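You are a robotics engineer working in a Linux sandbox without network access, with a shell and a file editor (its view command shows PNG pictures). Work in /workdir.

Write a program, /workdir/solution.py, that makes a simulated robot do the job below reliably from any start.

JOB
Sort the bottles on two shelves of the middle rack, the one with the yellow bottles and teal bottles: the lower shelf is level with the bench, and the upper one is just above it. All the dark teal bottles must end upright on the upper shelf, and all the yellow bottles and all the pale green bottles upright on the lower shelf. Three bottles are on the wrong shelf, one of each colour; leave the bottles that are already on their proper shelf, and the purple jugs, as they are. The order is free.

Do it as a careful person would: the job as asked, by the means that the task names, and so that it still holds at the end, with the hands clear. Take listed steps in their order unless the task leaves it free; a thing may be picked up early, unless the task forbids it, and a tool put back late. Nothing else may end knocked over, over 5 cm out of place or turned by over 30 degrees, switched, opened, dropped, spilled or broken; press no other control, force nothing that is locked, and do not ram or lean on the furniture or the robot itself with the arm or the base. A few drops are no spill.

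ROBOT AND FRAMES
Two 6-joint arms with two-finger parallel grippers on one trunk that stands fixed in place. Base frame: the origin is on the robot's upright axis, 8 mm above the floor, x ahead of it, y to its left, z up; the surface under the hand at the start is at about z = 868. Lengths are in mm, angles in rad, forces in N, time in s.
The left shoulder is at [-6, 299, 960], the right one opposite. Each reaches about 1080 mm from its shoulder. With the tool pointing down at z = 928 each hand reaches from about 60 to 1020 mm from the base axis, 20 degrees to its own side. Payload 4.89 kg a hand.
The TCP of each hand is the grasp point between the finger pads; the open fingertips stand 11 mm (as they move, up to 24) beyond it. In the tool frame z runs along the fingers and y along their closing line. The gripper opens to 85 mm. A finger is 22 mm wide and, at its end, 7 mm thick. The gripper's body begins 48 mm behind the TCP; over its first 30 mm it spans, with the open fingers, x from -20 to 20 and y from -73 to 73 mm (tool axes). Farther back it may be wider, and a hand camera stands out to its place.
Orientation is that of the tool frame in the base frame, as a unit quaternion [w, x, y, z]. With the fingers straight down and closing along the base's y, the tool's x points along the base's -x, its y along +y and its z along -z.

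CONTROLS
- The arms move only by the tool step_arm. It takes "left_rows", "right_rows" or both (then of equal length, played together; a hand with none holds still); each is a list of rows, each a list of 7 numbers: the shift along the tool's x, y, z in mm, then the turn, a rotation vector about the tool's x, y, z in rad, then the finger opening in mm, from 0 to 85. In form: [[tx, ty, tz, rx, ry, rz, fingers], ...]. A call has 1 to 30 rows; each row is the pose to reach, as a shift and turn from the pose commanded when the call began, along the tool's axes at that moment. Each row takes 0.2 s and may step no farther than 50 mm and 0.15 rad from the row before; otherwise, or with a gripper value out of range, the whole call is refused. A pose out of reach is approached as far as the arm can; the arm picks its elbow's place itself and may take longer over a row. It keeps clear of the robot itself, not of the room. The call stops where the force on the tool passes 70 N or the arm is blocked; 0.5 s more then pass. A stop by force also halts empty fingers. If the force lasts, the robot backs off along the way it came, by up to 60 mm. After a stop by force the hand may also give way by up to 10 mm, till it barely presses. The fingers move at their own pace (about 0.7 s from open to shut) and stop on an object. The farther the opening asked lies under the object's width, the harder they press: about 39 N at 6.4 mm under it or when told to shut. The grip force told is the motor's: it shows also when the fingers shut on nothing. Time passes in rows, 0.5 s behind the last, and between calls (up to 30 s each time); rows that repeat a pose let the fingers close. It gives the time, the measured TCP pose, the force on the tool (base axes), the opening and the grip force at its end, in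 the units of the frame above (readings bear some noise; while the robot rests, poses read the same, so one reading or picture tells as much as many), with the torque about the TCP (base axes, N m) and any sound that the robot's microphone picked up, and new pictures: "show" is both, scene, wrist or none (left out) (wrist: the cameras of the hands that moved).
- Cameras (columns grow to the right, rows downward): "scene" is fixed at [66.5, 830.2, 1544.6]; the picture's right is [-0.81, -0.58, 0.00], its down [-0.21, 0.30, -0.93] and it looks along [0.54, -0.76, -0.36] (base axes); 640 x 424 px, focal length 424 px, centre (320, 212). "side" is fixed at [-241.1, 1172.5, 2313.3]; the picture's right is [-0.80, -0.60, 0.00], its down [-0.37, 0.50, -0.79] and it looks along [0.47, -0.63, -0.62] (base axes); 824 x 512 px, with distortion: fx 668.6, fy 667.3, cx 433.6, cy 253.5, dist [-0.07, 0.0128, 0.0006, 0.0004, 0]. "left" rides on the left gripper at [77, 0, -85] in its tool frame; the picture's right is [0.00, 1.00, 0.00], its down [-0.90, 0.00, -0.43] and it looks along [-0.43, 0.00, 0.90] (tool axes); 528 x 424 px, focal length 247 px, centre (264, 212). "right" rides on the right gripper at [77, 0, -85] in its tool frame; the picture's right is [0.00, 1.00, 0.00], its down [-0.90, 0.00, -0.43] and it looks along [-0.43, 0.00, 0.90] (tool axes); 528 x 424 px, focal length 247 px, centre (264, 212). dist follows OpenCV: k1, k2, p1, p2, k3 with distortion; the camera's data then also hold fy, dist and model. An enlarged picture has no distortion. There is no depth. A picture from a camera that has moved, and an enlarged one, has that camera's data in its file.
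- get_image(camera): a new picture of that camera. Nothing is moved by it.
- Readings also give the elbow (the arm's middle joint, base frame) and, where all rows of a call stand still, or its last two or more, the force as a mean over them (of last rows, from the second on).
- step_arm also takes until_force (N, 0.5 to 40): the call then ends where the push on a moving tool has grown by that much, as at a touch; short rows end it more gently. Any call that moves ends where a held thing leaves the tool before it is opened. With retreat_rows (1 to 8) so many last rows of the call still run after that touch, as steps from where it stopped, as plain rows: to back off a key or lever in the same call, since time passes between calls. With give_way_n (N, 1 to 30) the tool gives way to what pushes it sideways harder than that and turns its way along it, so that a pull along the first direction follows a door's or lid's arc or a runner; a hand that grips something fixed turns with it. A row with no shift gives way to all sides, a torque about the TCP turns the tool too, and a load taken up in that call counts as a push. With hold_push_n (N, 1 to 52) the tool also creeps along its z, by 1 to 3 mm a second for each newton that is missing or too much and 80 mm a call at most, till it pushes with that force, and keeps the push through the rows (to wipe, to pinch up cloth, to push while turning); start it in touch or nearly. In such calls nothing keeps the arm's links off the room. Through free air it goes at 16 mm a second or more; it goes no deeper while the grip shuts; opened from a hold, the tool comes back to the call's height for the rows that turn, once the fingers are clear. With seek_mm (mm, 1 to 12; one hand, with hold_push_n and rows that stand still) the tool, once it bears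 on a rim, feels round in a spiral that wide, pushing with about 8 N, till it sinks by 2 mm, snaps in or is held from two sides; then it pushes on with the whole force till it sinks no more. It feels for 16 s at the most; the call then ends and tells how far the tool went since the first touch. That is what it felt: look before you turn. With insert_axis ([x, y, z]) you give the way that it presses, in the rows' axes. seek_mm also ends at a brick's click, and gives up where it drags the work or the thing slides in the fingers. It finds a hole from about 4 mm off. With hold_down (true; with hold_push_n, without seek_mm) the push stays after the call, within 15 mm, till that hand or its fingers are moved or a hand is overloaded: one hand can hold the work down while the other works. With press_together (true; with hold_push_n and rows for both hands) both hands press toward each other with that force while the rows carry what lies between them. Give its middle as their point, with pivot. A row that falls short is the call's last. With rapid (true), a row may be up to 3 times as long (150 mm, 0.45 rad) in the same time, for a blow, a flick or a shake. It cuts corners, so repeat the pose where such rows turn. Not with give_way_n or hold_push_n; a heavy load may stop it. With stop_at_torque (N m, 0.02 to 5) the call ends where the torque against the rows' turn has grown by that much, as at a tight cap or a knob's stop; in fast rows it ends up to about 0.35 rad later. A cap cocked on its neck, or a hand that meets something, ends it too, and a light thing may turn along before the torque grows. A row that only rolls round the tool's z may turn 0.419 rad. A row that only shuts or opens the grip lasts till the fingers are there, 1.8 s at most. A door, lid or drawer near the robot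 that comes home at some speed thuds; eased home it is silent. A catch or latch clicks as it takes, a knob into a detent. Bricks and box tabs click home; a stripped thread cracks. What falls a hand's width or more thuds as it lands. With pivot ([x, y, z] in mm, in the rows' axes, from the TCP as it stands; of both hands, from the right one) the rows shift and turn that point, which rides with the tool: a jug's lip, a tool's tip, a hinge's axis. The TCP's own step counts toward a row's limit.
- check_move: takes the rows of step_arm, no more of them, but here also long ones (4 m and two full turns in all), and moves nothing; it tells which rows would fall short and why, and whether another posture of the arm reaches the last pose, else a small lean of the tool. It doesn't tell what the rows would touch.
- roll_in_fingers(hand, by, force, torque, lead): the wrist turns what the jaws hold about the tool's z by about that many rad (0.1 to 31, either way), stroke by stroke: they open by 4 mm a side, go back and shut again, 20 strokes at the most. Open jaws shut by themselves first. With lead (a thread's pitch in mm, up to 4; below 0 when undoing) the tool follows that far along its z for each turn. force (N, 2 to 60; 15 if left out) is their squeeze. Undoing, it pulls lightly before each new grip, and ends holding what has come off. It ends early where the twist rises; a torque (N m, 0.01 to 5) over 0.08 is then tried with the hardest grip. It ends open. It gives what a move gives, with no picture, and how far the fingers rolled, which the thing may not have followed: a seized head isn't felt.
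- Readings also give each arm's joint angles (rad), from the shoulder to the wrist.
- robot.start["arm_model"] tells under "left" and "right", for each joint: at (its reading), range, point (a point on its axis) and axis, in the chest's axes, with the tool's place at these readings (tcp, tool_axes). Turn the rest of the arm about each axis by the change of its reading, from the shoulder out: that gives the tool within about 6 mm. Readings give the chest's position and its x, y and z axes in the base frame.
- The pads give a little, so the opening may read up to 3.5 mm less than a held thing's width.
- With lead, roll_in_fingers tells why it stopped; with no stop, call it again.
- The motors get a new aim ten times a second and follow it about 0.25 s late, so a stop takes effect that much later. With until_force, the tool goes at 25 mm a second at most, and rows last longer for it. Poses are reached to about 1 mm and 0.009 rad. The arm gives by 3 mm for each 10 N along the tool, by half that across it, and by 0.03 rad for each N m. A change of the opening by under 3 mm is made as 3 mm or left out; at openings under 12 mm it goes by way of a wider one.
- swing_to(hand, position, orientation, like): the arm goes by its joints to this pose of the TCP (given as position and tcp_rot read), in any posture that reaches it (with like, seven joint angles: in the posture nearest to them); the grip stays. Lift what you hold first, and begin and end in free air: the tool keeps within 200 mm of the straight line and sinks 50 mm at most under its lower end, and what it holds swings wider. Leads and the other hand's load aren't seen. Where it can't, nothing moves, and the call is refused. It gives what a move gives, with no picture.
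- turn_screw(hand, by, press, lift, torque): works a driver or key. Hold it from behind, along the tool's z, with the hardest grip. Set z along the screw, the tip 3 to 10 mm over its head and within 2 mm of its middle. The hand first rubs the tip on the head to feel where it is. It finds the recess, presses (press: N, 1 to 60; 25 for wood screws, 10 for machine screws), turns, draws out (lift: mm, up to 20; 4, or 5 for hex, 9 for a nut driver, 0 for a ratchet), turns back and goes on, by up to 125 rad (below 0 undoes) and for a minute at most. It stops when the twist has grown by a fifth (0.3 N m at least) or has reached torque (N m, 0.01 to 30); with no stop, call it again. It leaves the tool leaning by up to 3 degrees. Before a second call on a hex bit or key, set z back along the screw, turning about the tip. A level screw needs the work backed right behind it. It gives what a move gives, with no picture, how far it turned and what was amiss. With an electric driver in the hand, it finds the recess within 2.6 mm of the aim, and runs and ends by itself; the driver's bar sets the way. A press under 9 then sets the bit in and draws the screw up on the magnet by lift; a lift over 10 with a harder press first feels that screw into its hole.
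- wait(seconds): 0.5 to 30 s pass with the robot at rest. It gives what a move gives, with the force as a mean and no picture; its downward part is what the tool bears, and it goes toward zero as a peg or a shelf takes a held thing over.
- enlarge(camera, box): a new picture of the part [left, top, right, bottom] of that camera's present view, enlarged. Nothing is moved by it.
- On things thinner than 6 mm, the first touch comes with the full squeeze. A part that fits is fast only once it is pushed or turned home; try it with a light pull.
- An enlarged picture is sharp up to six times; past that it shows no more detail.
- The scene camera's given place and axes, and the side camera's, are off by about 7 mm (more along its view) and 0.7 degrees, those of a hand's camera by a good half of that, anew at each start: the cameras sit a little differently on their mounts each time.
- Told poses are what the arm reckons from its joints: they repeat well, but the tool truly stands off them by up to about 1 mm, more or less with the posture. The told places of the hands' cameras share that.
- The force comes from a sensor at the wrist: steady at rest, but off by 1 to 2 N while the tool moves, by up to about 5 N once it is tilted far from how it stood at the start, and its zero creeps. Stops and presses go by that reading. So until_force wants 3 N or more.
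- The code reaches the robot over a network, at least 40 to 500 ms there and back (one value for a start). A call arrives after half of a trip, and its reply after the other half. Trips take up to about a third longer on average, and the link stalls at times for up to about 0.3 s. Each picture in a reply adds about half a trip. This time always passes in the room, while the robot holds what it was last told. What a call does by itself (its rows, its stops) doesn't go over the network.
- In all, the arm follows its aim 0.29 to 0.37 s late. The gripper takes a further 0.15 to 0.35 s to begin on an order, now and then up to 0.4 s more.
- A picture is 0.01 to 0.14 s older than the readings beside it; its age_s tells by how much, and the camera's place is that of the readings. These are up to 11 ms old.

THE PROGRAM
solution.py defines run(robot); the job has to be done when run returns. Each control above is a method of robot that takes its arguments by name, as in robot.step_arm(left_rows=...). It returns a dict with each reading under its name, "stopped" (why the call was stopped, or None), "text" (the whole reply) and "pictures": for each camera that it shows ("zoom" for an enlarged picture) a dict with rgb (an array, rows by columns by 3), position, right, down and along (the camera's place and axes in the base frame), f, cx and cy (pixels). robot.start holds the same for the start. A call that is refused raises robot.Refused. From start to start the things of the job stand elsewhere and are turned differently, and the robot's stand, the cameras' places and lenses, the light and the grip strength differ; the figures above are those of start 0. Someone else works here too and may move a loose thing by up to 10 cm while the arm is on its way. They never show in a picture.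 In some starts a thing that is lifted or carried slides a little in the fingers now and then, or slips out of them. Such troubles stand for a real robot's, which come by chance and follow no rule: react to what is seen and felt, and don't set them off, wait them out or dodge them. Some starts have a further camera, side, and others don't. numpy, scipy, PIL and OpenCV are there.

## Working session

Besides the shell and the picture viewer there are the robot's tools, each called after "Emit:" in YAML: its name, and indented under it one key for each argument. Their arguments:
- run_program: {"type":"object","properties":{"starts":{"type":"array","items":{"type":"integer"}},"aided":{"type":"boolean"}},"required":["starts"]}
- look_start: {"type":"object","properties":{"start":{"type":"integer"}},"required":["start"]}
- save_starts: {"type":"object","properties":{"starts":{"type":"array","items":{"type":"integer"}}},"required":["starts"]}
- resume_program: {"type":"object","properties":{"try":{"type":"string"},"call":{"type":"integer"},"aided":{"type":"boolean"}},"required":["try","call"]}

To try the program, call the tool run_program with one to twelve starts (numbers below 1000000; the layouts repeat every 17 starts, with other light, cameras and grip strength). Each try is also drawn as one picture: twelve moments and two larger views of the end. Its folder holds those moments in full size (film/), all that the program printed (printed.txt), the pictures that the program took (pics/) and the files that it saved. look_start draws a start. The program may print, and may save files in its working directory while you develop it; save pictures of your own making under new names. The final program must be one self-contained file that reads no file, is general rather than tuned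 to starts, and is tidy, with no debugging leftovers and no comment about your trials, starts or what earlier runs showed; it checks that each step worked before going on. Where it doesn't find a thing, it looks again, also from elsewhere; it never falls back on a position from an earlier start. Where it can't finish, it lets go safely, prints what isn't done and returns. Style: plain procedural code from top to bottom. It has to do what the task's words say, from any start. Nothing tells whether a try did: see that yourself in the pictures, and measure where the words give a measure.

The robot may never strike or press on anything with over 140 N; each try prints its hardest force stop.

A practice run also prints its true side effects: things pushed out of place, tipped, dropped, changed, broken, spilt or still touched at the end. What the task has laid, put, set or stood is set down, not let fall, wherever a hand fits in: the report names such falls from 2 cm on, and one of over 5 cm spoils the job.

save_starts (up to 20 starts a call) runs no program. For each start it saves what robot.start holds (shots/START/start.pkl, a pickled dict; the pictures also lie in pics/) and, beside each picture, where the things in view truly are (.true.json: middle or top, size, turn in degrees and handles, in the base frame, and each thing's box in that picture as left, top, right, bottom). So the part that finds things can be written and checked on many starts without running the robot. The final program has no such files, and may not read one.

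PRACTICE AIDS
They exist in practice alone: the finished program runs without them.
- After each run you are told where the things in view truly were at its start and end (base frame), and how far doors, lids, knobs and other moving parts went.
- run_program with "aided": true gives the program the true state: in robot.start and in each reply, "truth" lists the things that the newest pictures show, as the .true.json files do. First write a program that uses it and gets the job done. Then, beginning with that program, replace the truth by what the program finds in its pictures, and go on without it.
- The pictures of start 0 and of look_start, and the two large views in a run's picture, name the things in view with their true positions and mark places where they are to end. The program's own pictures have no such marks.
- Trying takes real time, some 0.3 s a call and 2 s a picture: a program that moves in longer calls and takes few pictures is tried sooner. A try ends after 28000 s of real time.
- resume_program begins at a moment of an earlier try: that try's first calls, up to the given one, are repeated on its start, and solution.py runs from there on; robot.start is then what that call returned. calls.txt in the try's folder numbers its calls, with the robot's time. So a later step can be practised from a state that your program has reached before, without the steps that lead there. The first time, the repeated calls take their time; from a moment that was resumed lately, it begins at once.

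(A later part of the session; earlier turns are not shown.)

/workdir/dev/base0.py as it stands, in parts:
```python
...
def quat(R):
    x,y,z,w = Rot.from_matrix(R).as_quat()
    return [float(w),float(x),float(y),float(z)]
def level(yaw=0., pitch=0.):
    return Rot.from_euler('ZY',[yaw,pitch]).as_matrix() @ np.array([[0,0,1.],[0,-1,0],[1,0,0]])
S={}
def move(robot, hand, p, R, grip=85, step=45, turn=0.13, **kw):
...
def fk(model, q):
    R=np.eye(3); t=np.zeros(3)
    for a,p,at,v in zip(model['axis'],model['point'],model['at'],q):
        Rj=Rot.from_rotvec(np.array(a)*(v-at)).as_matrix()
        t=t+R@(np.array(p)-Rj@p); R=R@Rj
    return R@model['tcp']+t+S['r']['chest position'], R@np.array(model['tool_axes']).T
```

View /tmp/m.png

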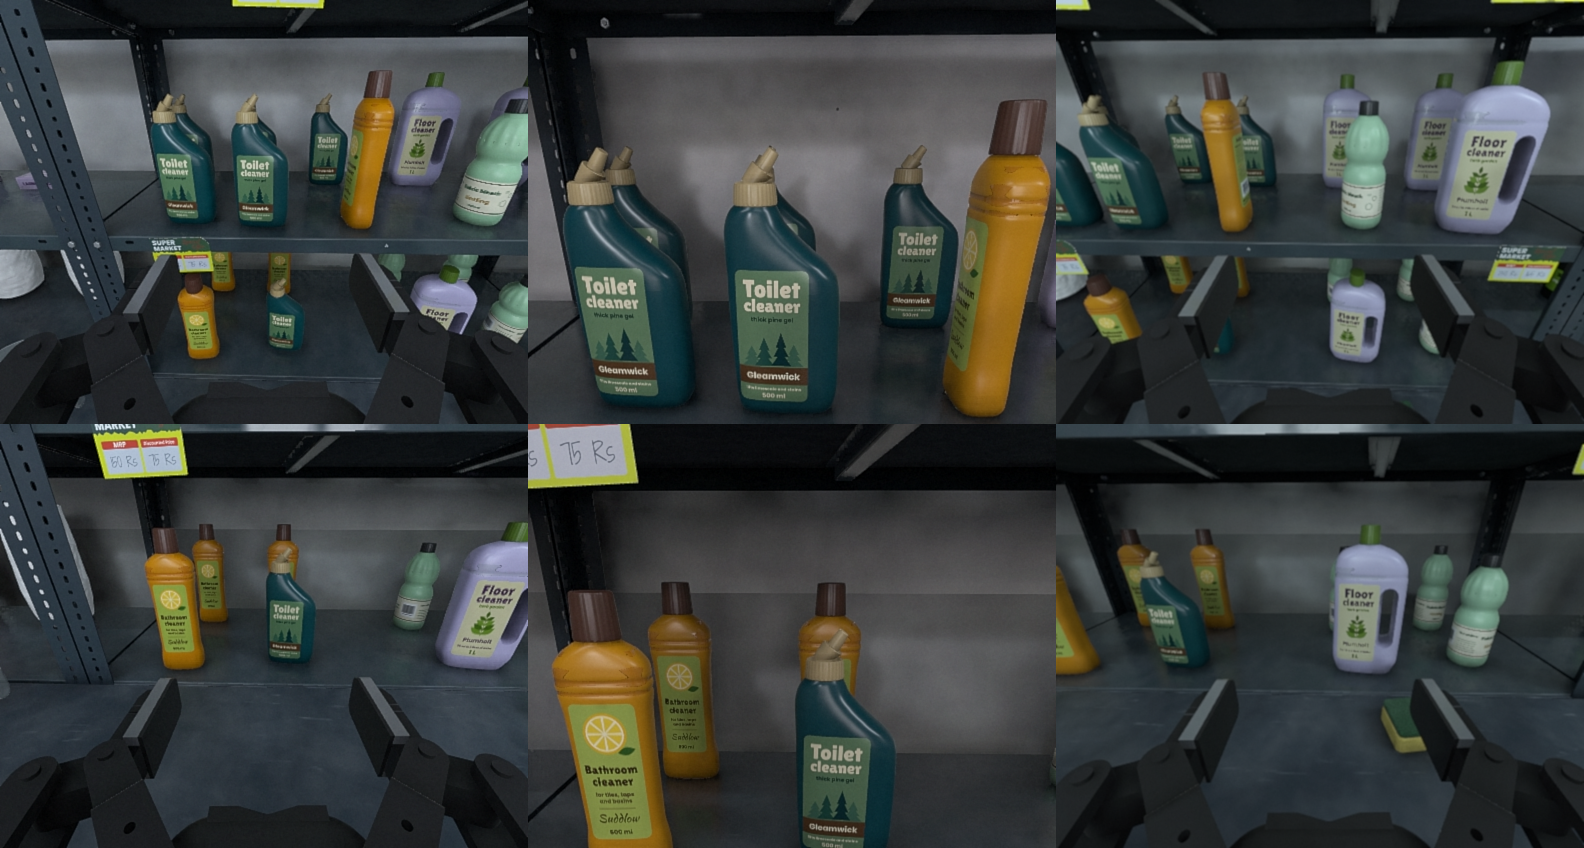

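```bash
cd /workdir; cat >> dev/base0.py <<'E'
def setup(robot):
    S['r']=robot.start
    down=np.diag([-1.,1,-1])
    for hand,s in (('left',1),('right',-1)):
        r=move(robot,hand,[380,s*300,1400],down)
    for hand,s in (('left',1),('right',-1)):
        q0=np.array(S['r'][hand+'_joint angles']); q1=np.array([0.0,-0.5,0,1.7,-0.37,-1.57,0])
        for k in (1/3,2/3,1):
            q=q0+(q1-q0)*k
            p,R=fk(robot.start['arm_model'][hand],q)
            S['r']=robot.swing_to(hand=hand,position=p.tolist(),orientation=quat(R),like=q.tolist())
E
cat dev/base0.py > solution.py; cat >> solution.py <<'E'
def run(robot):
    setup(robot)
    shots=[]
    T=[t for t in robot.start['truth'] if t['name'].endswith('bottle')][:3]
    sh=[t for t in robot.start['truth'] if 'third' in t['name']][0]
    a=np.radians(sh['yaw']+90); Rr=Rot.from_euler('Z',a).as_matrix()
    for name,d,v,z,yaw in (('yellow',47,384,113,4),('jug',52,-348,495,-8)):
        T.append(dict(name=name,centre=(sh['top']+Rr@[d-183.5,v,z]).tolist(),yaw=sh['yaw']+yaw))
    for t in T:
        c=np.array(t['centre']); hand='left' if c[1]>0 else 'right'
        yaw=np.radians((t['yaw']+45)%90-45) if 'bleach' not in t['name'] else 0
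        R=level(np.clip(yaw,-.3,.3))
        p=c-R[:,2]*300+[0,0,10 if c[2]<1100 else -70]
        r=move(robot,hand,p,R,show='wrist'); P=r['pictures'][hand]
        d=c-P['position']; u=P['cx']+P['f']*(d@P['right'])/(d@P['along']); v=P['cy']+P['f']*(d@P['down'])/(d@P['along'])
        v=max(v-12,115)
        r=robot.enlarge(camera=hand,box=[int(u-140),int(v-113),int(u+140),int(v+113)])
        shots.append((t,r['pictures']['zoom']))
        move(robot,hand,[450,280 if hand=='left' else -280,1380],level())
    pickle.dump(shots,open('shots.pkl','wb'))
E
```

```text
(no output)
```

Emit:
run_program:
  starts: [0,14]
  aided: true

```text
start 0: the program ran to its end; ended at 42 s after 23 calls; force stops 0; side effects: none; picture: runs/004_start0/film.png
truly, at the start (base frame, mm): bathroom cleaner bottle middle [769.0, -9.0, 1355.0], turned 180.0 degrees; centre rack third shelf top [894.0, -79.0, 868.0], turned -92.0 degrees; toilet cleaner bottle middle [793.0, 108.0, 962.0], turned -98.0 degrees; centre rack fourth shelf top [894.0, -79.0, 1242.0], turned -92.0 degrees; bleach bottle middle [772.0, -234.0, 1343.0], turned -144.0 degrees; price card middle [709.0, 143.0, 1575.0], turned -92.0 degrees; toilet cleaner cap middle [766.0, 185.0, 1436.0], turned -95.0 degrees; bathroom cleaner cap middle [769.0, -9.0, 1468.0], turned 180.0 degrees; toilet cleaner bottle middle [764.0, 165.0, 1336.0], turned -95.0 degrees; price card middle [693.0, -389.0, 1576.0], turned -92.0 degrees; bleach cap middle [772.0, -234.0, 1438.0], turned -144.0 degrees; lemon washing powder box middle [740.0, 29.0, 1706.0], turned -92.0 degrees
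truly, at the end (base frame, mm): bathroom cleaner bottle middle [769.0, -9.0, 1355.0], turned 180.0 degrees; centre rack third shelf top [894.0, -79.0, 868.0], turned -92.0 degrees; toilet cleaner bottle middle [793.0, 108.0, 962.0], turned -98.0 degrees; centre rack fourth shelf top [894.0, -79.0, 1242.0], turned -92.0 degrees; bleach bottle middle [772.0, -234.0, 1343.0], turned -144.0 degrees; price card middle [713.0, 301.0, 1206.0], turned -92.0 degrees; price card middle [693.0, -389.0, 1576.0], turned -92.0 degrees; bleach cap middle [772.0, -234.0, 1438.0], turned -144.0 degrees; toilet cleaner bottle middle [777.0, 295.0, 1336.0], turned -96.0 degrees; toilet cleaner cap middle [766.0, 185.0, 1436.0], turned -95.0 degrees; floor cleaner jug middle [752.0, -423.0, 1364.0], turned -100.0 degrees; toilet cleaner cap middle [779.0, 315.0, 1436.0], turned -96.0 degrees; toilet cleaner bottle middle [764.0, 165.0, 1336.0], turned -95.0 degrees; floor cleaner cap middle [753.0, -417.0, 1481.0], turned -100.0 degrees; price card middle [709.0, 143.0, 1575.0], turned -92.0 degrees; price card middle [690.0, -492.0, 1207.0], turned -92.0 degrees

start 14: the program ran to its end; ended at 42 s after 23 calls; force stops 0; side effects: none; picture: runs/004_start14/film.png
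truly, at the start (base frame, mm): bathroom cleaner bottle middle [832.0, 179.0, 1362.0], turned -168.0 degrees; centre rack third shelf top [945.0, 96.0, 875.0], turned -84.0 degrees; toilet cleaner bottle middle [821.0, 249.0, 968.0], turned -178.0 degrees; bleach bottle middle [862.0, -77.0, 1349.0], turned -14.0 degrees; price card middle [733.0, 292.0, 1582.0], turned -84.0 degrees; price card middle [785.0, -238.0, 1582.0], turned -84.0 degrees
truly, at the end (base frame, mm): bathroom cleaner bottle middle [832.0, 179.0, 1362.0], turned -168.0 degrees; centre rack third shelf top [945.0, 96.0, 875.0], turned -84.0 degrees; toilet cleaner bottle middle [821.0, 249.0, 968.0], turned -178.0 degrees; centre rack fourth shelf top [945.0, 96.0, 1249.0], turned -84.0 degrees; bleach bottle middle [862.0, -77.0, 1349.0], turned -14.0 degrees; toilet cleaner bottle middle [785.0, 321.0, 1342.0], turned -87.0 degrees; toilet cleaner cap middle [784.0, 341.0, 1443.0], turned -87.0 degrees; price card middle [733.0, 292.0, 1582.0], turned -84.0 degrees; price card middle [717.0, 450.0, 1213.0], turned -84.0 degrees; toilet cleaner bottle middle [781.0, 452.0, 1342.0], turned -88.0 degrees; toilet cleaner cap middle [780.0, 472.0, 1443.0], turned -88.0 degrees; price card middle [795.0, -340.0, 1214.0], turned -84.0 degrees; price card middle [785.0, -238.0, 1582.0], turned -84.0 degrees; floor cleaner jug middle [849.0, -263.0, 1370.0], turned -92.0 degrees; bathroom cleaner cap middle [832.0, 179.0, 1474.0], turned -168.0 degrees; floor cleaner cap middle [849.0, -258.0, 1488.0], turned -92.0 degrees
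MOVE left [521.18275189 238.53015099 978.        ] [-3.2 -0.9 -0.6] None
MOVE left [473.66650548 411.53381929 998.        ] [ -2.  -11.8  34.9] None
```

```bash
cd /workdir; cat > dev/rect.py <<'E'
import pickle,numpy as np,cv2
def proj(P,X):
    d=X-P['position']; z=d@P['along']
    return np.stack([P['cx']+P['f']*(d@P['right'])/z,P['cy']+P['f']*(d@P['down'])/z],-1)
for s in (0,14):
    out=[]
    for t,P in pickle.load(open(f'runs/004_start{s}/shots.pkl','rb')):
        c=np.array(t['centre']); h={'bath':113,'yell':113,'toil':93.5,'blea':100.5,'jug':121.5}[t['name'][:4]]
        c[2]-=h
        d=c-P['position']; print(t['name'],d,t['yaw'],np.degrees(np.arctan2(d[1],d[0]))); r=np.array([d[1],-d[0],0]); r/=np.linalg.norm(r)
        k=3; U,Z=np.meshgrid(np.arange(-65*k,65*k)/k,np.arange(270*k,-20*k,-1)/k)
        m=proj(P,c+U[...,None]*r+Z[...,None]*[0,0,1]).astype('f4')-.5
        im=cv2.remap(P['rgb'],m[...,0],m[...,1],cv2.INTER_CUBIC); im=(255*(im/255)**.7).astype('u1')
        for z in range(0,270,10):
            for u in range(-60,61,10): cv2.circle(im,((u+65)*k,(270-z)*k),1,(255,0,0) if u%50 and z%50 else (0,255,255),-1)
            if z%20==0: cv2.putText(im,str(z),(0,(270-z)*k),0,.35,(255,255,255))
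        out.append(im)
    cv2.imwrite(f'/tmp/r{s}.png',np.hstack(out)[...,::-1])
E
python3 dev/rect.py
```

```text
bathroom cleaner bottle [ 382.4    0.4 -118.8] 180.0 0.059932801899599035
toilet cleaner bottle [ 380.6  -53.  -179.3] -98.0 -7.9276744155676
bleach bottle [ 3.84e+02  1.00e-01 -1.07e+02] -144.0 0.01492077557757106
yellow [ 384.08455885   15.22985888 -199.1       ] -88.0 2.2707232328867875
jug [ 378.63508139  -66.29872399 -127.7       ] -100.0 -9.93176380737896
bathroom cleaner bottle [ 375.5   80.8 -119.9] -168.0 12.143724254912906
toilet cleaner bottle [ 385.9   15.2 -179.7] -178.0 2.255625508593546
bleach bottle [ 3.839e+02 -3.000e-01 -1.072e+02] -14.0 -0.04477397852317496
yellow [ 379.70883139   78.42827259 -234.1       ] -80.0 11.67024209957337
jug [ 383.49627598  -12.43911251 -127.7       ] -92.0 -1.8577986365586292
```

View /tmp/r0.png

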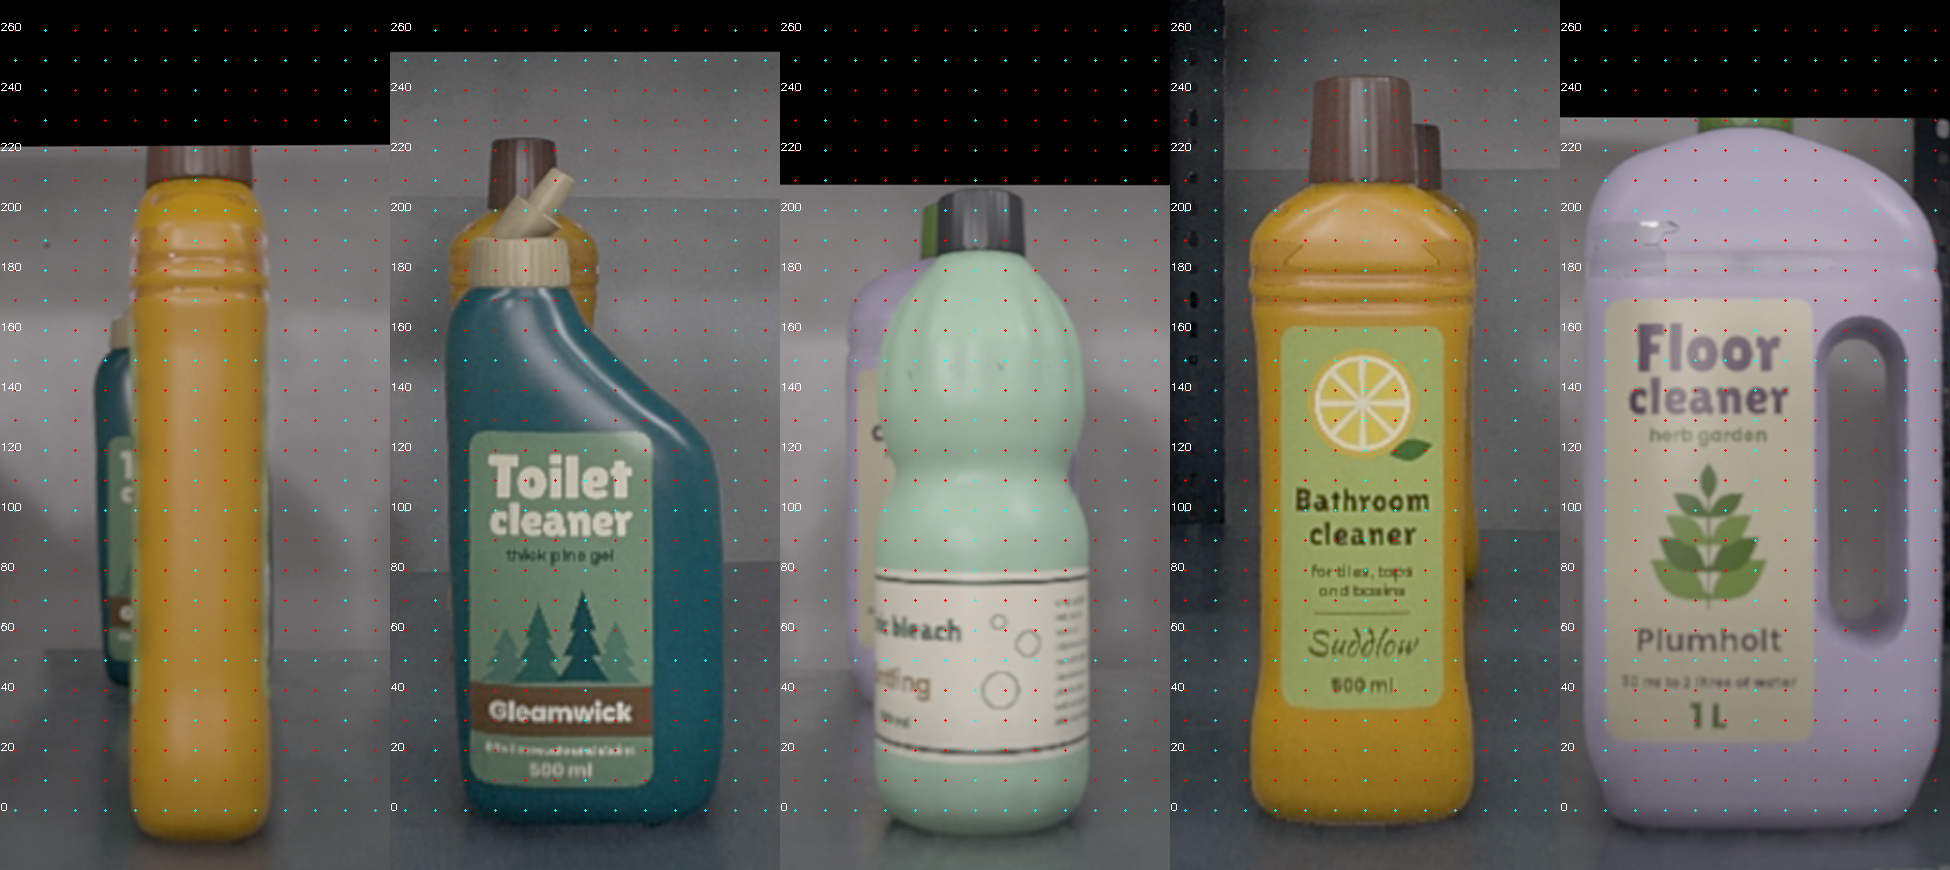

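View /tmp/r14.png

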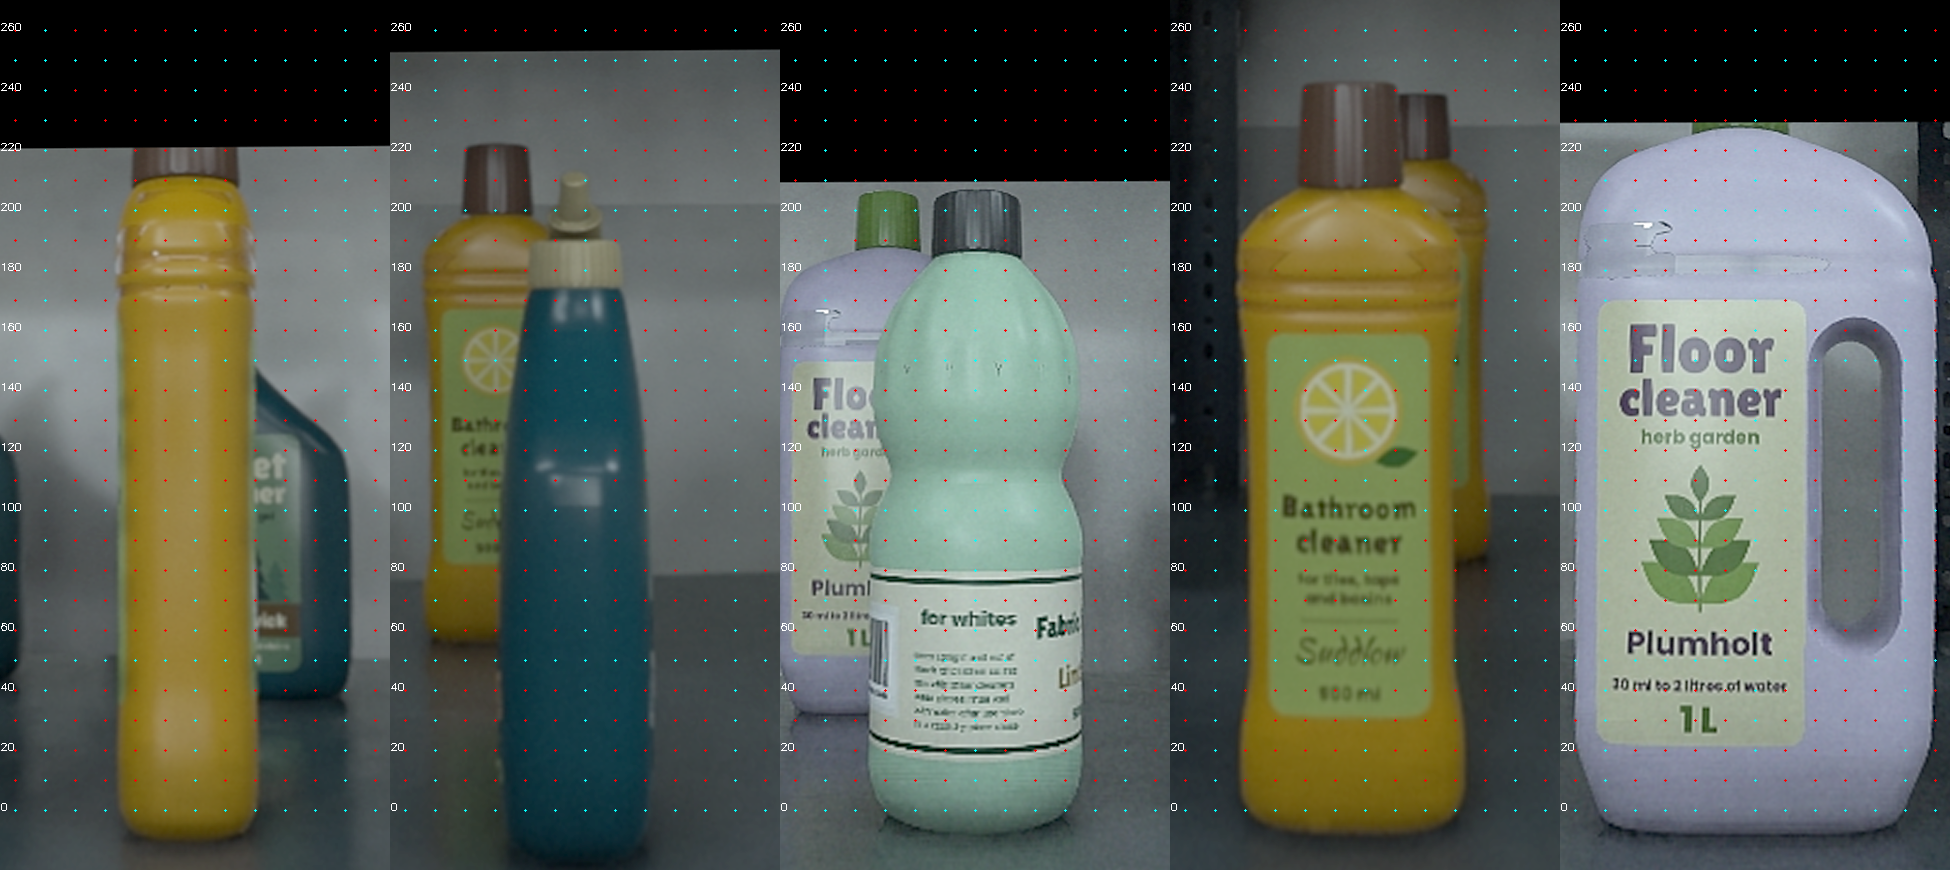

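```bash
cd /workdir; cat dev/base0.py > solution.py; cat >> solution.py <<'E'
shots=[]
NAMES={'yellow':'bathroom cleaner bottle','teal':'toilet cleaner bottle','green':'bleach bottle'}
def note(tag,hand):
    r=S['r']
    t=near(r,S['kind'],r[hand+'_position']) if 'kind' in S else None
    print(tag,r['t'],r['stopped'],r[hand+'_position'],'F',r[hand+'_contact_force'],'w',r[hand+'_grip_width'],r[hand+'_gripper_force'],t and (t['centre'],t['yaw'],t['tilt']),[k for k in r if not k.startswith(('left','right','chest')) and k not in('t','text','stopped','truth','pictures')])
def near(r,kind,p):
    c=[t for t in r['truth'] if t['name']==NAMES[kind]]
    return min(c,key=lambda t:np.linalg.norm(np.array(t['centre'])-p)) if c else None
def snap(tag,hand):
    r=S['r']; shots.append(dict(tag=tag,hand=hand,pic=r['pictures'][hand],truth=r['truth'],tcp=r[hand+'_position'],rot=r[hand+'_tcp_rot'],w=r[hand+'_grip_width'],kind=S.get('kind')))
def wrap(a,p=np.pi): return (a+p/2)%p-p/2
def run(robot):
  try: job(robot)
  finally: pickle.dump(shots,open('shots.pkl','wb'))
def job(robot):
    setup(robot)
    sh=[t for t in robot.start['truth'] if 'third' in t['name']][0]
    a=np.radians(sh['yaw']+90); Rr=Rot.from_euler('Z',a).as_matrix(); O=sh['top']+Rr@[-183.5,0,0]
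    W=lambda d,v,z:O+Rr@[d,v,z]; L=lambda p:Rr.T@(np.array(p)-O)
    T={k:[t for t in robot.start['truth'] if t['name']==n][0] for k,n in NAMES.items()}
    park=lambda h:move(robot,h,[450,330 if h=='left' else -330,1400],level())
    for hand,s in (('left',1),('right',-1)):
        for y,z in ((260,1420),(40,1420),(40,1080),(230,1080)):
            move(robot,hand,[440,s*y,z],level(),show='wrist'); snap('survey',hand)
        park(hand)
    for kind,h,goal in (('green',114,(80,-10,0)),('teal',105,(70,-100,374)),('yellow',125,(70,200,0))):
        S['kind']=kind; t=T[kind]
        hand='left' if t['centre'][1]+W(*goal)[1]>0 else 'right'; s=1 if hand=='left' else -1
        for attempt in range(5):
            c=np.array(t['centre']); c[2]=t['foot_top_z'][0]; l=L(c)
            cur=L(S['r'][hand+'_position'])
            for yaw in (.35,-.35):
                R=level(a+yaw); p=c-R[:,2]*max(210,(l[0]+70)/np.cos(yaw))+[0,0,150]
                r=move(robot,hand,p,R,show='wrist'); snap('close',hand)
            t=near(r,kind,t['centre']); c=np.array(t['centre']); c[2]=t['foot_top_z'][0]; l=L(c)
            if t['tilt']>20: print('FALLEN'); break
            rel=0 if kind=='green' else wrap(np.radians(t['yaw'])-a)
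            yaw=np.clip(rel,-.45,.45); g=c+[0,0,h]; turn=False
            if kind=='yellow' and abs(rel)>np.pi/4+.2: yaw=np.clip(wrap(rel+np.pi/2),-.3,.3)
            if kind=='teal' and abs(rel-yaw)>.3:
                turn=True; b=np.radians(t['yaw']); g=c-20.7*np.array([np.cos(b),np.sin(b),0])+[0,0,184]
            R=level(a+yaw); pre=g-R[:,2]*100
            r=move(robot,hand,pre,R,show='wrist'); snap('pre',hand); note('pre '+kind,hand)
            t2=near(r,kind,t['centre'])
            if np.linalg.norm(np.subtract(t2['centre'],t['centre']))>4: print('MOVED',t,t2); t=t2; continue
            r=move(robot,hand,g,R,step=20,show='wrist'); snap('in',hand); note('in',hand)
            r=move(robot,hand,g,R,grip=0); note('shut',hand)
            r=move(robot,hand,g+[0,0,8 if turn else 20],R,grip=0,step=7,show='wrist'); snap('lift',hand); note('lift',hand)
            if turn:
                R=level(a-yaw)
                move(robot,hand,g+[0,0,8],R,grip=0,turn=.1); note('turn',hand)
                r=move(robot,hand,g-[0,0,5],R,grip=0,step=3,until_force=4); note('down',hand)
                r=move(robot,hand,r[hand+'_position'],R); note('open',hand)
                r=move(robot,hand,g-R[:,2]*120,R,show='wrist'); t=near(r,kind,t['centre']); print([x for x in r['truth'] if 'toilet' in x['name']]); continue
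            out=g-R[:,2]*(l[0]+95)/np.cos(yaw)+[0,0,20]
            move(robot,hand,out,R,grip=0,step=30,show='wrist'); snap('carry',hand); note('out',hand)
            R=level(a)
            move(robot,hand,W(-95,goal[1],goal[2]+h+25),R,grip=0,step=35,show='wrist'); snap('carry',hand); note('over',hand)
            move(robot,hand,W(goal[0],goal[1],goal[2]+h+25),R,grip=0,step=30,show='wrist'); snap('carry',hand); note('insert',hand)
            r=move(robot,hand,W(goal[0],goal[1],goal[2]+h-8),R,grip=0,step=3,until_force=4); note('down',hand)
            p=np.array(r[hand+'_position'])
            r=move(robot,hand,p,R); note('open',hand)
            r=move(robot,hand,p-R[:,2]*200,R,show='wrist'); snap('after',hand); note('back',hand)
            break
        park(hand)
E
```

```text
(no output)
```

Emit:
run_program:
  starts: [0,1]
  aided: true

```text
start 0: the program ran to its end; ended at 169 s after 77 calls; force stops 0; side effects: none; picture: runs/005_start0/film.png
truly, at the start (base frame, mm): bathroom cleaner bottle middle [769.0, -9.0, 1355.0], turned 180.0 degrees; centre rack third shelf top [894.0, -79.0, 868.0], turned -92.0 degrees; toilet cleaner bottle middle [793.0, 108.0, 962.0], turned -98.0 degrees; centre rack fourth shelf top [894.0, -79.0, 1242.0], turned -92.0 degrees; bleach bottle middle [772.0, -234.0, 1343.0], turned -144.0 degrees; price card middle [709.0, 143.0, 1575.0], turned -92.0 degrees; toilet cleaner cap middle [766.0, 185.0, 1436.0], turned -95.0 degrees; bathroom cleaner cap middle [769.0, -9.0, 1468.0], turned 180.0 degrees; toilet cleaner bottle middle [764.0, 165.0, 1336.0], turned -95.0 degrees; price card middle [693.0, -389.0, 1576.0], turned -92.0 degrees; bleach cap middle [772.0, -234.0, 1438.0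], turned -144.0 degrees; lemon washing powder box middle [740.0, 29.0, 1706.0], turned -92.0 degrees
truly, at the end (base frame, mm): bathroom cleaner bottle middle [778.0, 125.0, 981.0], turned 177.0 degrees; centre rack third shelf top [894.0, -79.0, 868.0], turned -92.0 degrees; toilet cleaner bottle middle [776.0, -175.0, 1336.0], turned 178.0 degrees; centre rack fourth shelf top [894.0, -79.0, 1242.0], turned -92.0 degrees; bleach bottle middle [792.0, -85.0, 969.0], turned -146.0 degrees; price card middle [693.0, -389.0, 1576.0], turned -92.0 degrees; floor cleaner jug middle [752.0, -423.0, 1364.0], turned -100.0 degrees; floor cleaner cap middle [753.0, -417.0, 1481.0], turned -100.0 degrees; price card middle [713.0, 301.0, 1206.0], turned -92.0 degrees; toilet cleaner cap middle [779.0, 315.0, 1436.0], turned -96.0 degrees; toilet cleaner bottle middle [777.0, 295.0, 1336.0], turned -96.0 degrees; toilet cleaner cap middle [766.0, 185.0, 1436.0], turned -95.0 degrees; price card middle [690.0, -492.0, 1207.0], turned -92.0 degrees; toilet cleaner bottle middle [764.0, 165.0, 1336.0], turned -95.0 degrees; price card middle [709.0, 143.0, 1575.0], turned -92.0 degrees; toilet cleaner cap middle [797.0, -176.0, 1436.0], turned 178.0 degrees
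, 130.0, 977.0], 177.0, 0) []
over 129.0 None [612.5, -170.0, 1371.5] F [-3.8, -0.1, -5.3] w 45.3 36.7 ([609.0, -170.0, 1344.0], 178.0, 2) []
insert 131.5 None [777.2, -175.1, 1372.0] F [-3.8, -0.2, -4.4] w 45.3 36.5 ([774.0, -175.0, 1344.0], 178.0, 2) []
MOVE right [ 777.07919146 -174.97798983 1339.        ] [ 0.7 -0.2 25.5] stopped in row 5 (right hand): the force on the tool changed by as much as was asked; the commanded pose now lies on the row's line, as far along as the tool got
down 133.4 stopped in row 5 (right hand): the force on the tool changed by as much as was asked; the commanded pose now lies on the row's line, as far along as the tool got [777.8, -175.2, 1364.5] F [-3.3, 0.1, -2.2] w 45.3 36.7 ([774.0, -175.0, 1337.0], 178.0, 2) ['stopped in row 5 (right hand)']
open 135.3 None [777.2, -174.7, 1364.9] F [-3.6, 0.5, 1.1] w 84.9 0.1 ([776.0, -175.0, 1336.0], 178.0, 0) []
back 137.2 None [577.6, -168.5, 1363.8] F [-3.2, 0.4, 0.9] w 84.9 0.1 ([776.0, -175.0, 1336.0], 178.0, 0) []
pre yellow 146.2 None [668.7, -9.3, 1367.4] F [-0.4, 0.6, 5.3] w 85.1 0.1 ([769.0, -9.0, 1355.0], 180.0, 0) []
in 148.4 None [769.3, -8.6, 1366.4] F [-0.5, -1.0, 4.6] w 85.1 0.0 ([769.0, -9.0, 1355.0], 180.0, 0) []
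shut 150.5 None [769.3, -8.8, 1367.2] F [-0.3, 0.0, 6.1] w 42.3 37.8 ([769.0, -9.0, 1355.0], 180.0, 0) []
lift 152.0 None [768.9, -9.6, 1387.1] F [-0.1, -0.2, -1.0] w 42.3 38.1 ([768.0, -10.0, 1375.0], 180.0, 0) []
out 154.3 None [617.7, -9.2, 1387.5] F [-1.0, -0.4, -1.0] w 42.3 38.0 ([615.0, -10.0, 1370.0], 180.0, 0) []
over 157.7 None [621.3, 130.1, 1017.3] F [-0.5, -0.3, -0.7] w 42.3 37.7 ([616.0, 130.0, 992.0], 178.0, 1) []
insert 160.0 None [787.6, 125.3, 1018.1] F [-0.7, 0.0, -0.8] w 42.1 36.9 ([777.0, 125.0, 992.0], 178.0, 0) []
MOVE left [787.54904047 124.83925828 985.        ] [ 1.1  0.6 22.9] stopped in row 7 (left hand): the force on the tool changed by as much as was asked; the commanded pose now lies on the row's line, as far along as the tool got
down 162.1 stopped in row 7 (left hand): the force on the tool changed by as much as was asked; the commanded pose now lies on the row's line, as far along as the tool got [788.6, 125.4, 1007.9] F [-0.8, -0.1, 2.4] w 42.1 36.7 ([778.0, 125.0, 981.0], 178.0, 0) ['stopped in row 7 (left hand)']
open 164.0 None [788.3, 125.9, 1008.0] F [-0.8, -0.1, 5.1] w 84.9 0.0 ([778.0, 125.0, 981.0], 177.0, 0) []
back 165.9 None [588.1, 131.6, 1008.2] F [-1.0, 0.0, 4.2] w 84.9 0.1 ([778.0, 125.0, 981.0], 177.0, 0) []

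start 1: the program ran to its end; ended at 172 s after 67 calls; force stops 0; side effects: none; picture: runs/005_start1/film.png
truly, at the start (base frame, mm): bathroom cleaner bottle middle [741.0, -160.0, 1355.0], turned 76.0 degrees; centre rack third shelf top [897.0, -225.0, 868.0], turned -91.0 degrees; toilet cleaner bottle middle [802.0, -61.0, 961.0], turned 126.0 degrees; centre rack fourth shelf top [897.0, -225.0, 1242.0], turned -91.0 degrees; bleach bottle middle [851.0, -380.0, 1342.0], turned -82.0 degrees; price card middle [711.0, 152.0, 1205.0], turned -91.0 degrees; toilet cleaner bottle middle [774.0, 147.0, 1335.0], turned -95.0 degrees; bathroom cleaner cap middle [769.0, 162.0, 1093.0], turned -87.0 degrees; toilet cleaner cap middle [776.0, 167.0, 1436.0], turned -95.0 degrees; measuring jug middle [637.0, 454.0, 940.0], turned -91.0 degrees; toilet cleaner bottle middle [763.0, 16.0, 1335.0], turned -94.0 degrees; bathroom cleaner bottle middle [769.0, 162.0, 981.0], turned -87.0 degrees; toilet cleaner cap middle [765.0, 37.0, 1436.0], turned -94.0 degrees
truly, at the end (base frame, mm): bathroom cleaner bottle middle [788.0, -24.0, 981.0], turned 88.0 degrees; centre rack third shelf top [897.0, -225.0, 868.0], turned -91.0 degrees; toilet cleaner bottle middle [781.0, -324.0, 1335.0], turned 179.0 degrees; centre rack fourth shelf top [897.0, -225.0, 1242.0], turned -91.0 degrees; bleach bottle middle [795.0, -234.0, 968.0], turned -82.0 degrees; toilet cleaner cap middle [801.0, -324.0, 1436.0], turned 179.0 degrees; price card middle [700.0, -539.0, 1575.0], turned -91.0 degrees; price card middle [711.0, 152.0, 1205.0], turned -91.0 degrees; toilet cleaner bottle middle [774.0, 147.0, 1335.0], turned -95.0 degrees; floor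 cleaner jug middle [761.0, -571.0, 1363.0], turned -99.0 degrees; floor cleaner cap middle [761.0, -566.0, 1481.0], turned -99.0 degrees; lemon washing powder box middle [741.0, -273.0, 1705.0], turned -91.0 degrees; lemon washing powder box middle [736.0, -427.0, 1705.0], turned -90.0 degrees; toilet cleaner cap middle [765.0, 37.0, 1436.0], turned -94.0 degrees; price card middle [699.0, -641.0, 1207.0], turned -91.0 degrees; floor cleaner cap middle [783.0, -385.0, 1107.0], turned -99.0 degrees
23.8 None [617.9, -318.4, 1372.2] F [-0.4, -1.6, -14.3] w 46.4 33.2 ([617.0, -319.0, 1357.0], 179.0, 0) []
insert 127.3 None [780.8, -323.1, 1373.2] F [-0.7, -1.5, -15.2] w 46.4 32.3 ([779.0, -324.0, 1358.0], 179.0, 0) []
MOVE right [ 781.77204596 -323.00392139 1339.        ] [ 0.1 -0.5 11.6] stopped in row 10 (right hand): the force on the tool changed by as much as was asked; the commanded pose now lies on the row's line, as far along as the tool got
down 130.6 stopped in row 10 (right hand): the force on the tool changed by as much as was asked; the commanded pose now lies on the row's line, as far along as the tool got [781.9, -323.5, 1350.6] F [0.6, -0.6, -12.6] w 46.4 32.8 ([781.0, -325.0, 1336.0], 179.0, 0) ['stopped in row 10 (right hand)']
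open 133.4 None [781.8, -323.7, 1349.4] F [-0.8, -0.8, -8.2] w 85.1 0.1 ([781.0, -324.0, 1335.0], 179.0, 0) []
back 135.6 None [582.4, -319.4, 1350.4] F [-0.3, -1.3, -8.6] w 85.1 0.0 ([781.0, -324.0, 1335.0], 179.0, 0) []
pre yellow 144.6 None [643.5, -135.7, 1366.8] F [-1.1, -0.9, -7.4] w 85.1 0.0 ([741.0, -160.0, 1355.0], 76.0, 0) []
in 147.2 None [741.5, -160.4, 1366.4] F [-1.3, -2.0, -7.6] w 85.1 0.0 ([741.0, -160.0, 1355.0], 76.0, 0) []
shut 149.4 None [740.0, -159.7, 1368.1] F [-0.7, 0.2, -5.1] w 67.5 33.8 ([741.0, -161.0, 1355.0], 76.0, 0) []
lift 151.2 None [742.0, -160.0, 1385.6] F [-0.4, -2.3, -13.9] w 67.5 33.3 ([743.0, -161.0, 1372.0], 75.0, 0) []
out 153.6 None [620.0, -129.9, 1387.5] F [0.0, -1.8, -13.2] w 67.5 33.5 ([621.0, -131.0, 1374.0], 75.0, 0) []
over 157.4 None [620.4, -19.7, 1018.4] F [-0.1, -1.8, -13.8] w 67.5 33.9 ([621.0, -21.0, 1005.0], 88.0, 0) []
insert 159.9 None [787.3, -22.0, 1017.4] F [-1.2, -0.9, -14.8] w 67.5 33.9 ([789.0, -23.0, 1005.0], 88.0, 0) []
MOVE right [787.00776789 -23.04961284 985.        ] [ 0.1 -0.4  8.8] stopped in row 11 (right hand): the force on the tool changed by as much as was asked; the commanded pose now lies on the row's line, as far along as the tool got
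down 163.3 stopped in row 11 (right hand): the force on the tool changed by as much as was asked; the commanded pose now lies on the row's line, as far along as the tool got [787.1, -23.4, 993.8] F [0.4, -1.4, -12.1] w 67.5 33.7 ([788.0, -25.0, 981.0], 88.0, 0) ['stopped in row 11 (right hand)']
open 165.3 None [787.1, -23.4, 993.9] F [-0.4, -1.5, -8.8] w 85.1 0.1 ([788.0, -24.0, 981.0], 88.0, 0) []
back 167.4 None [586.7, -19.1, 994.6] F [-0.6, -0.9, -9.3] w 85.1 0.0 ([788.0, -24.0, 981.0], 88.0, 0) []
```

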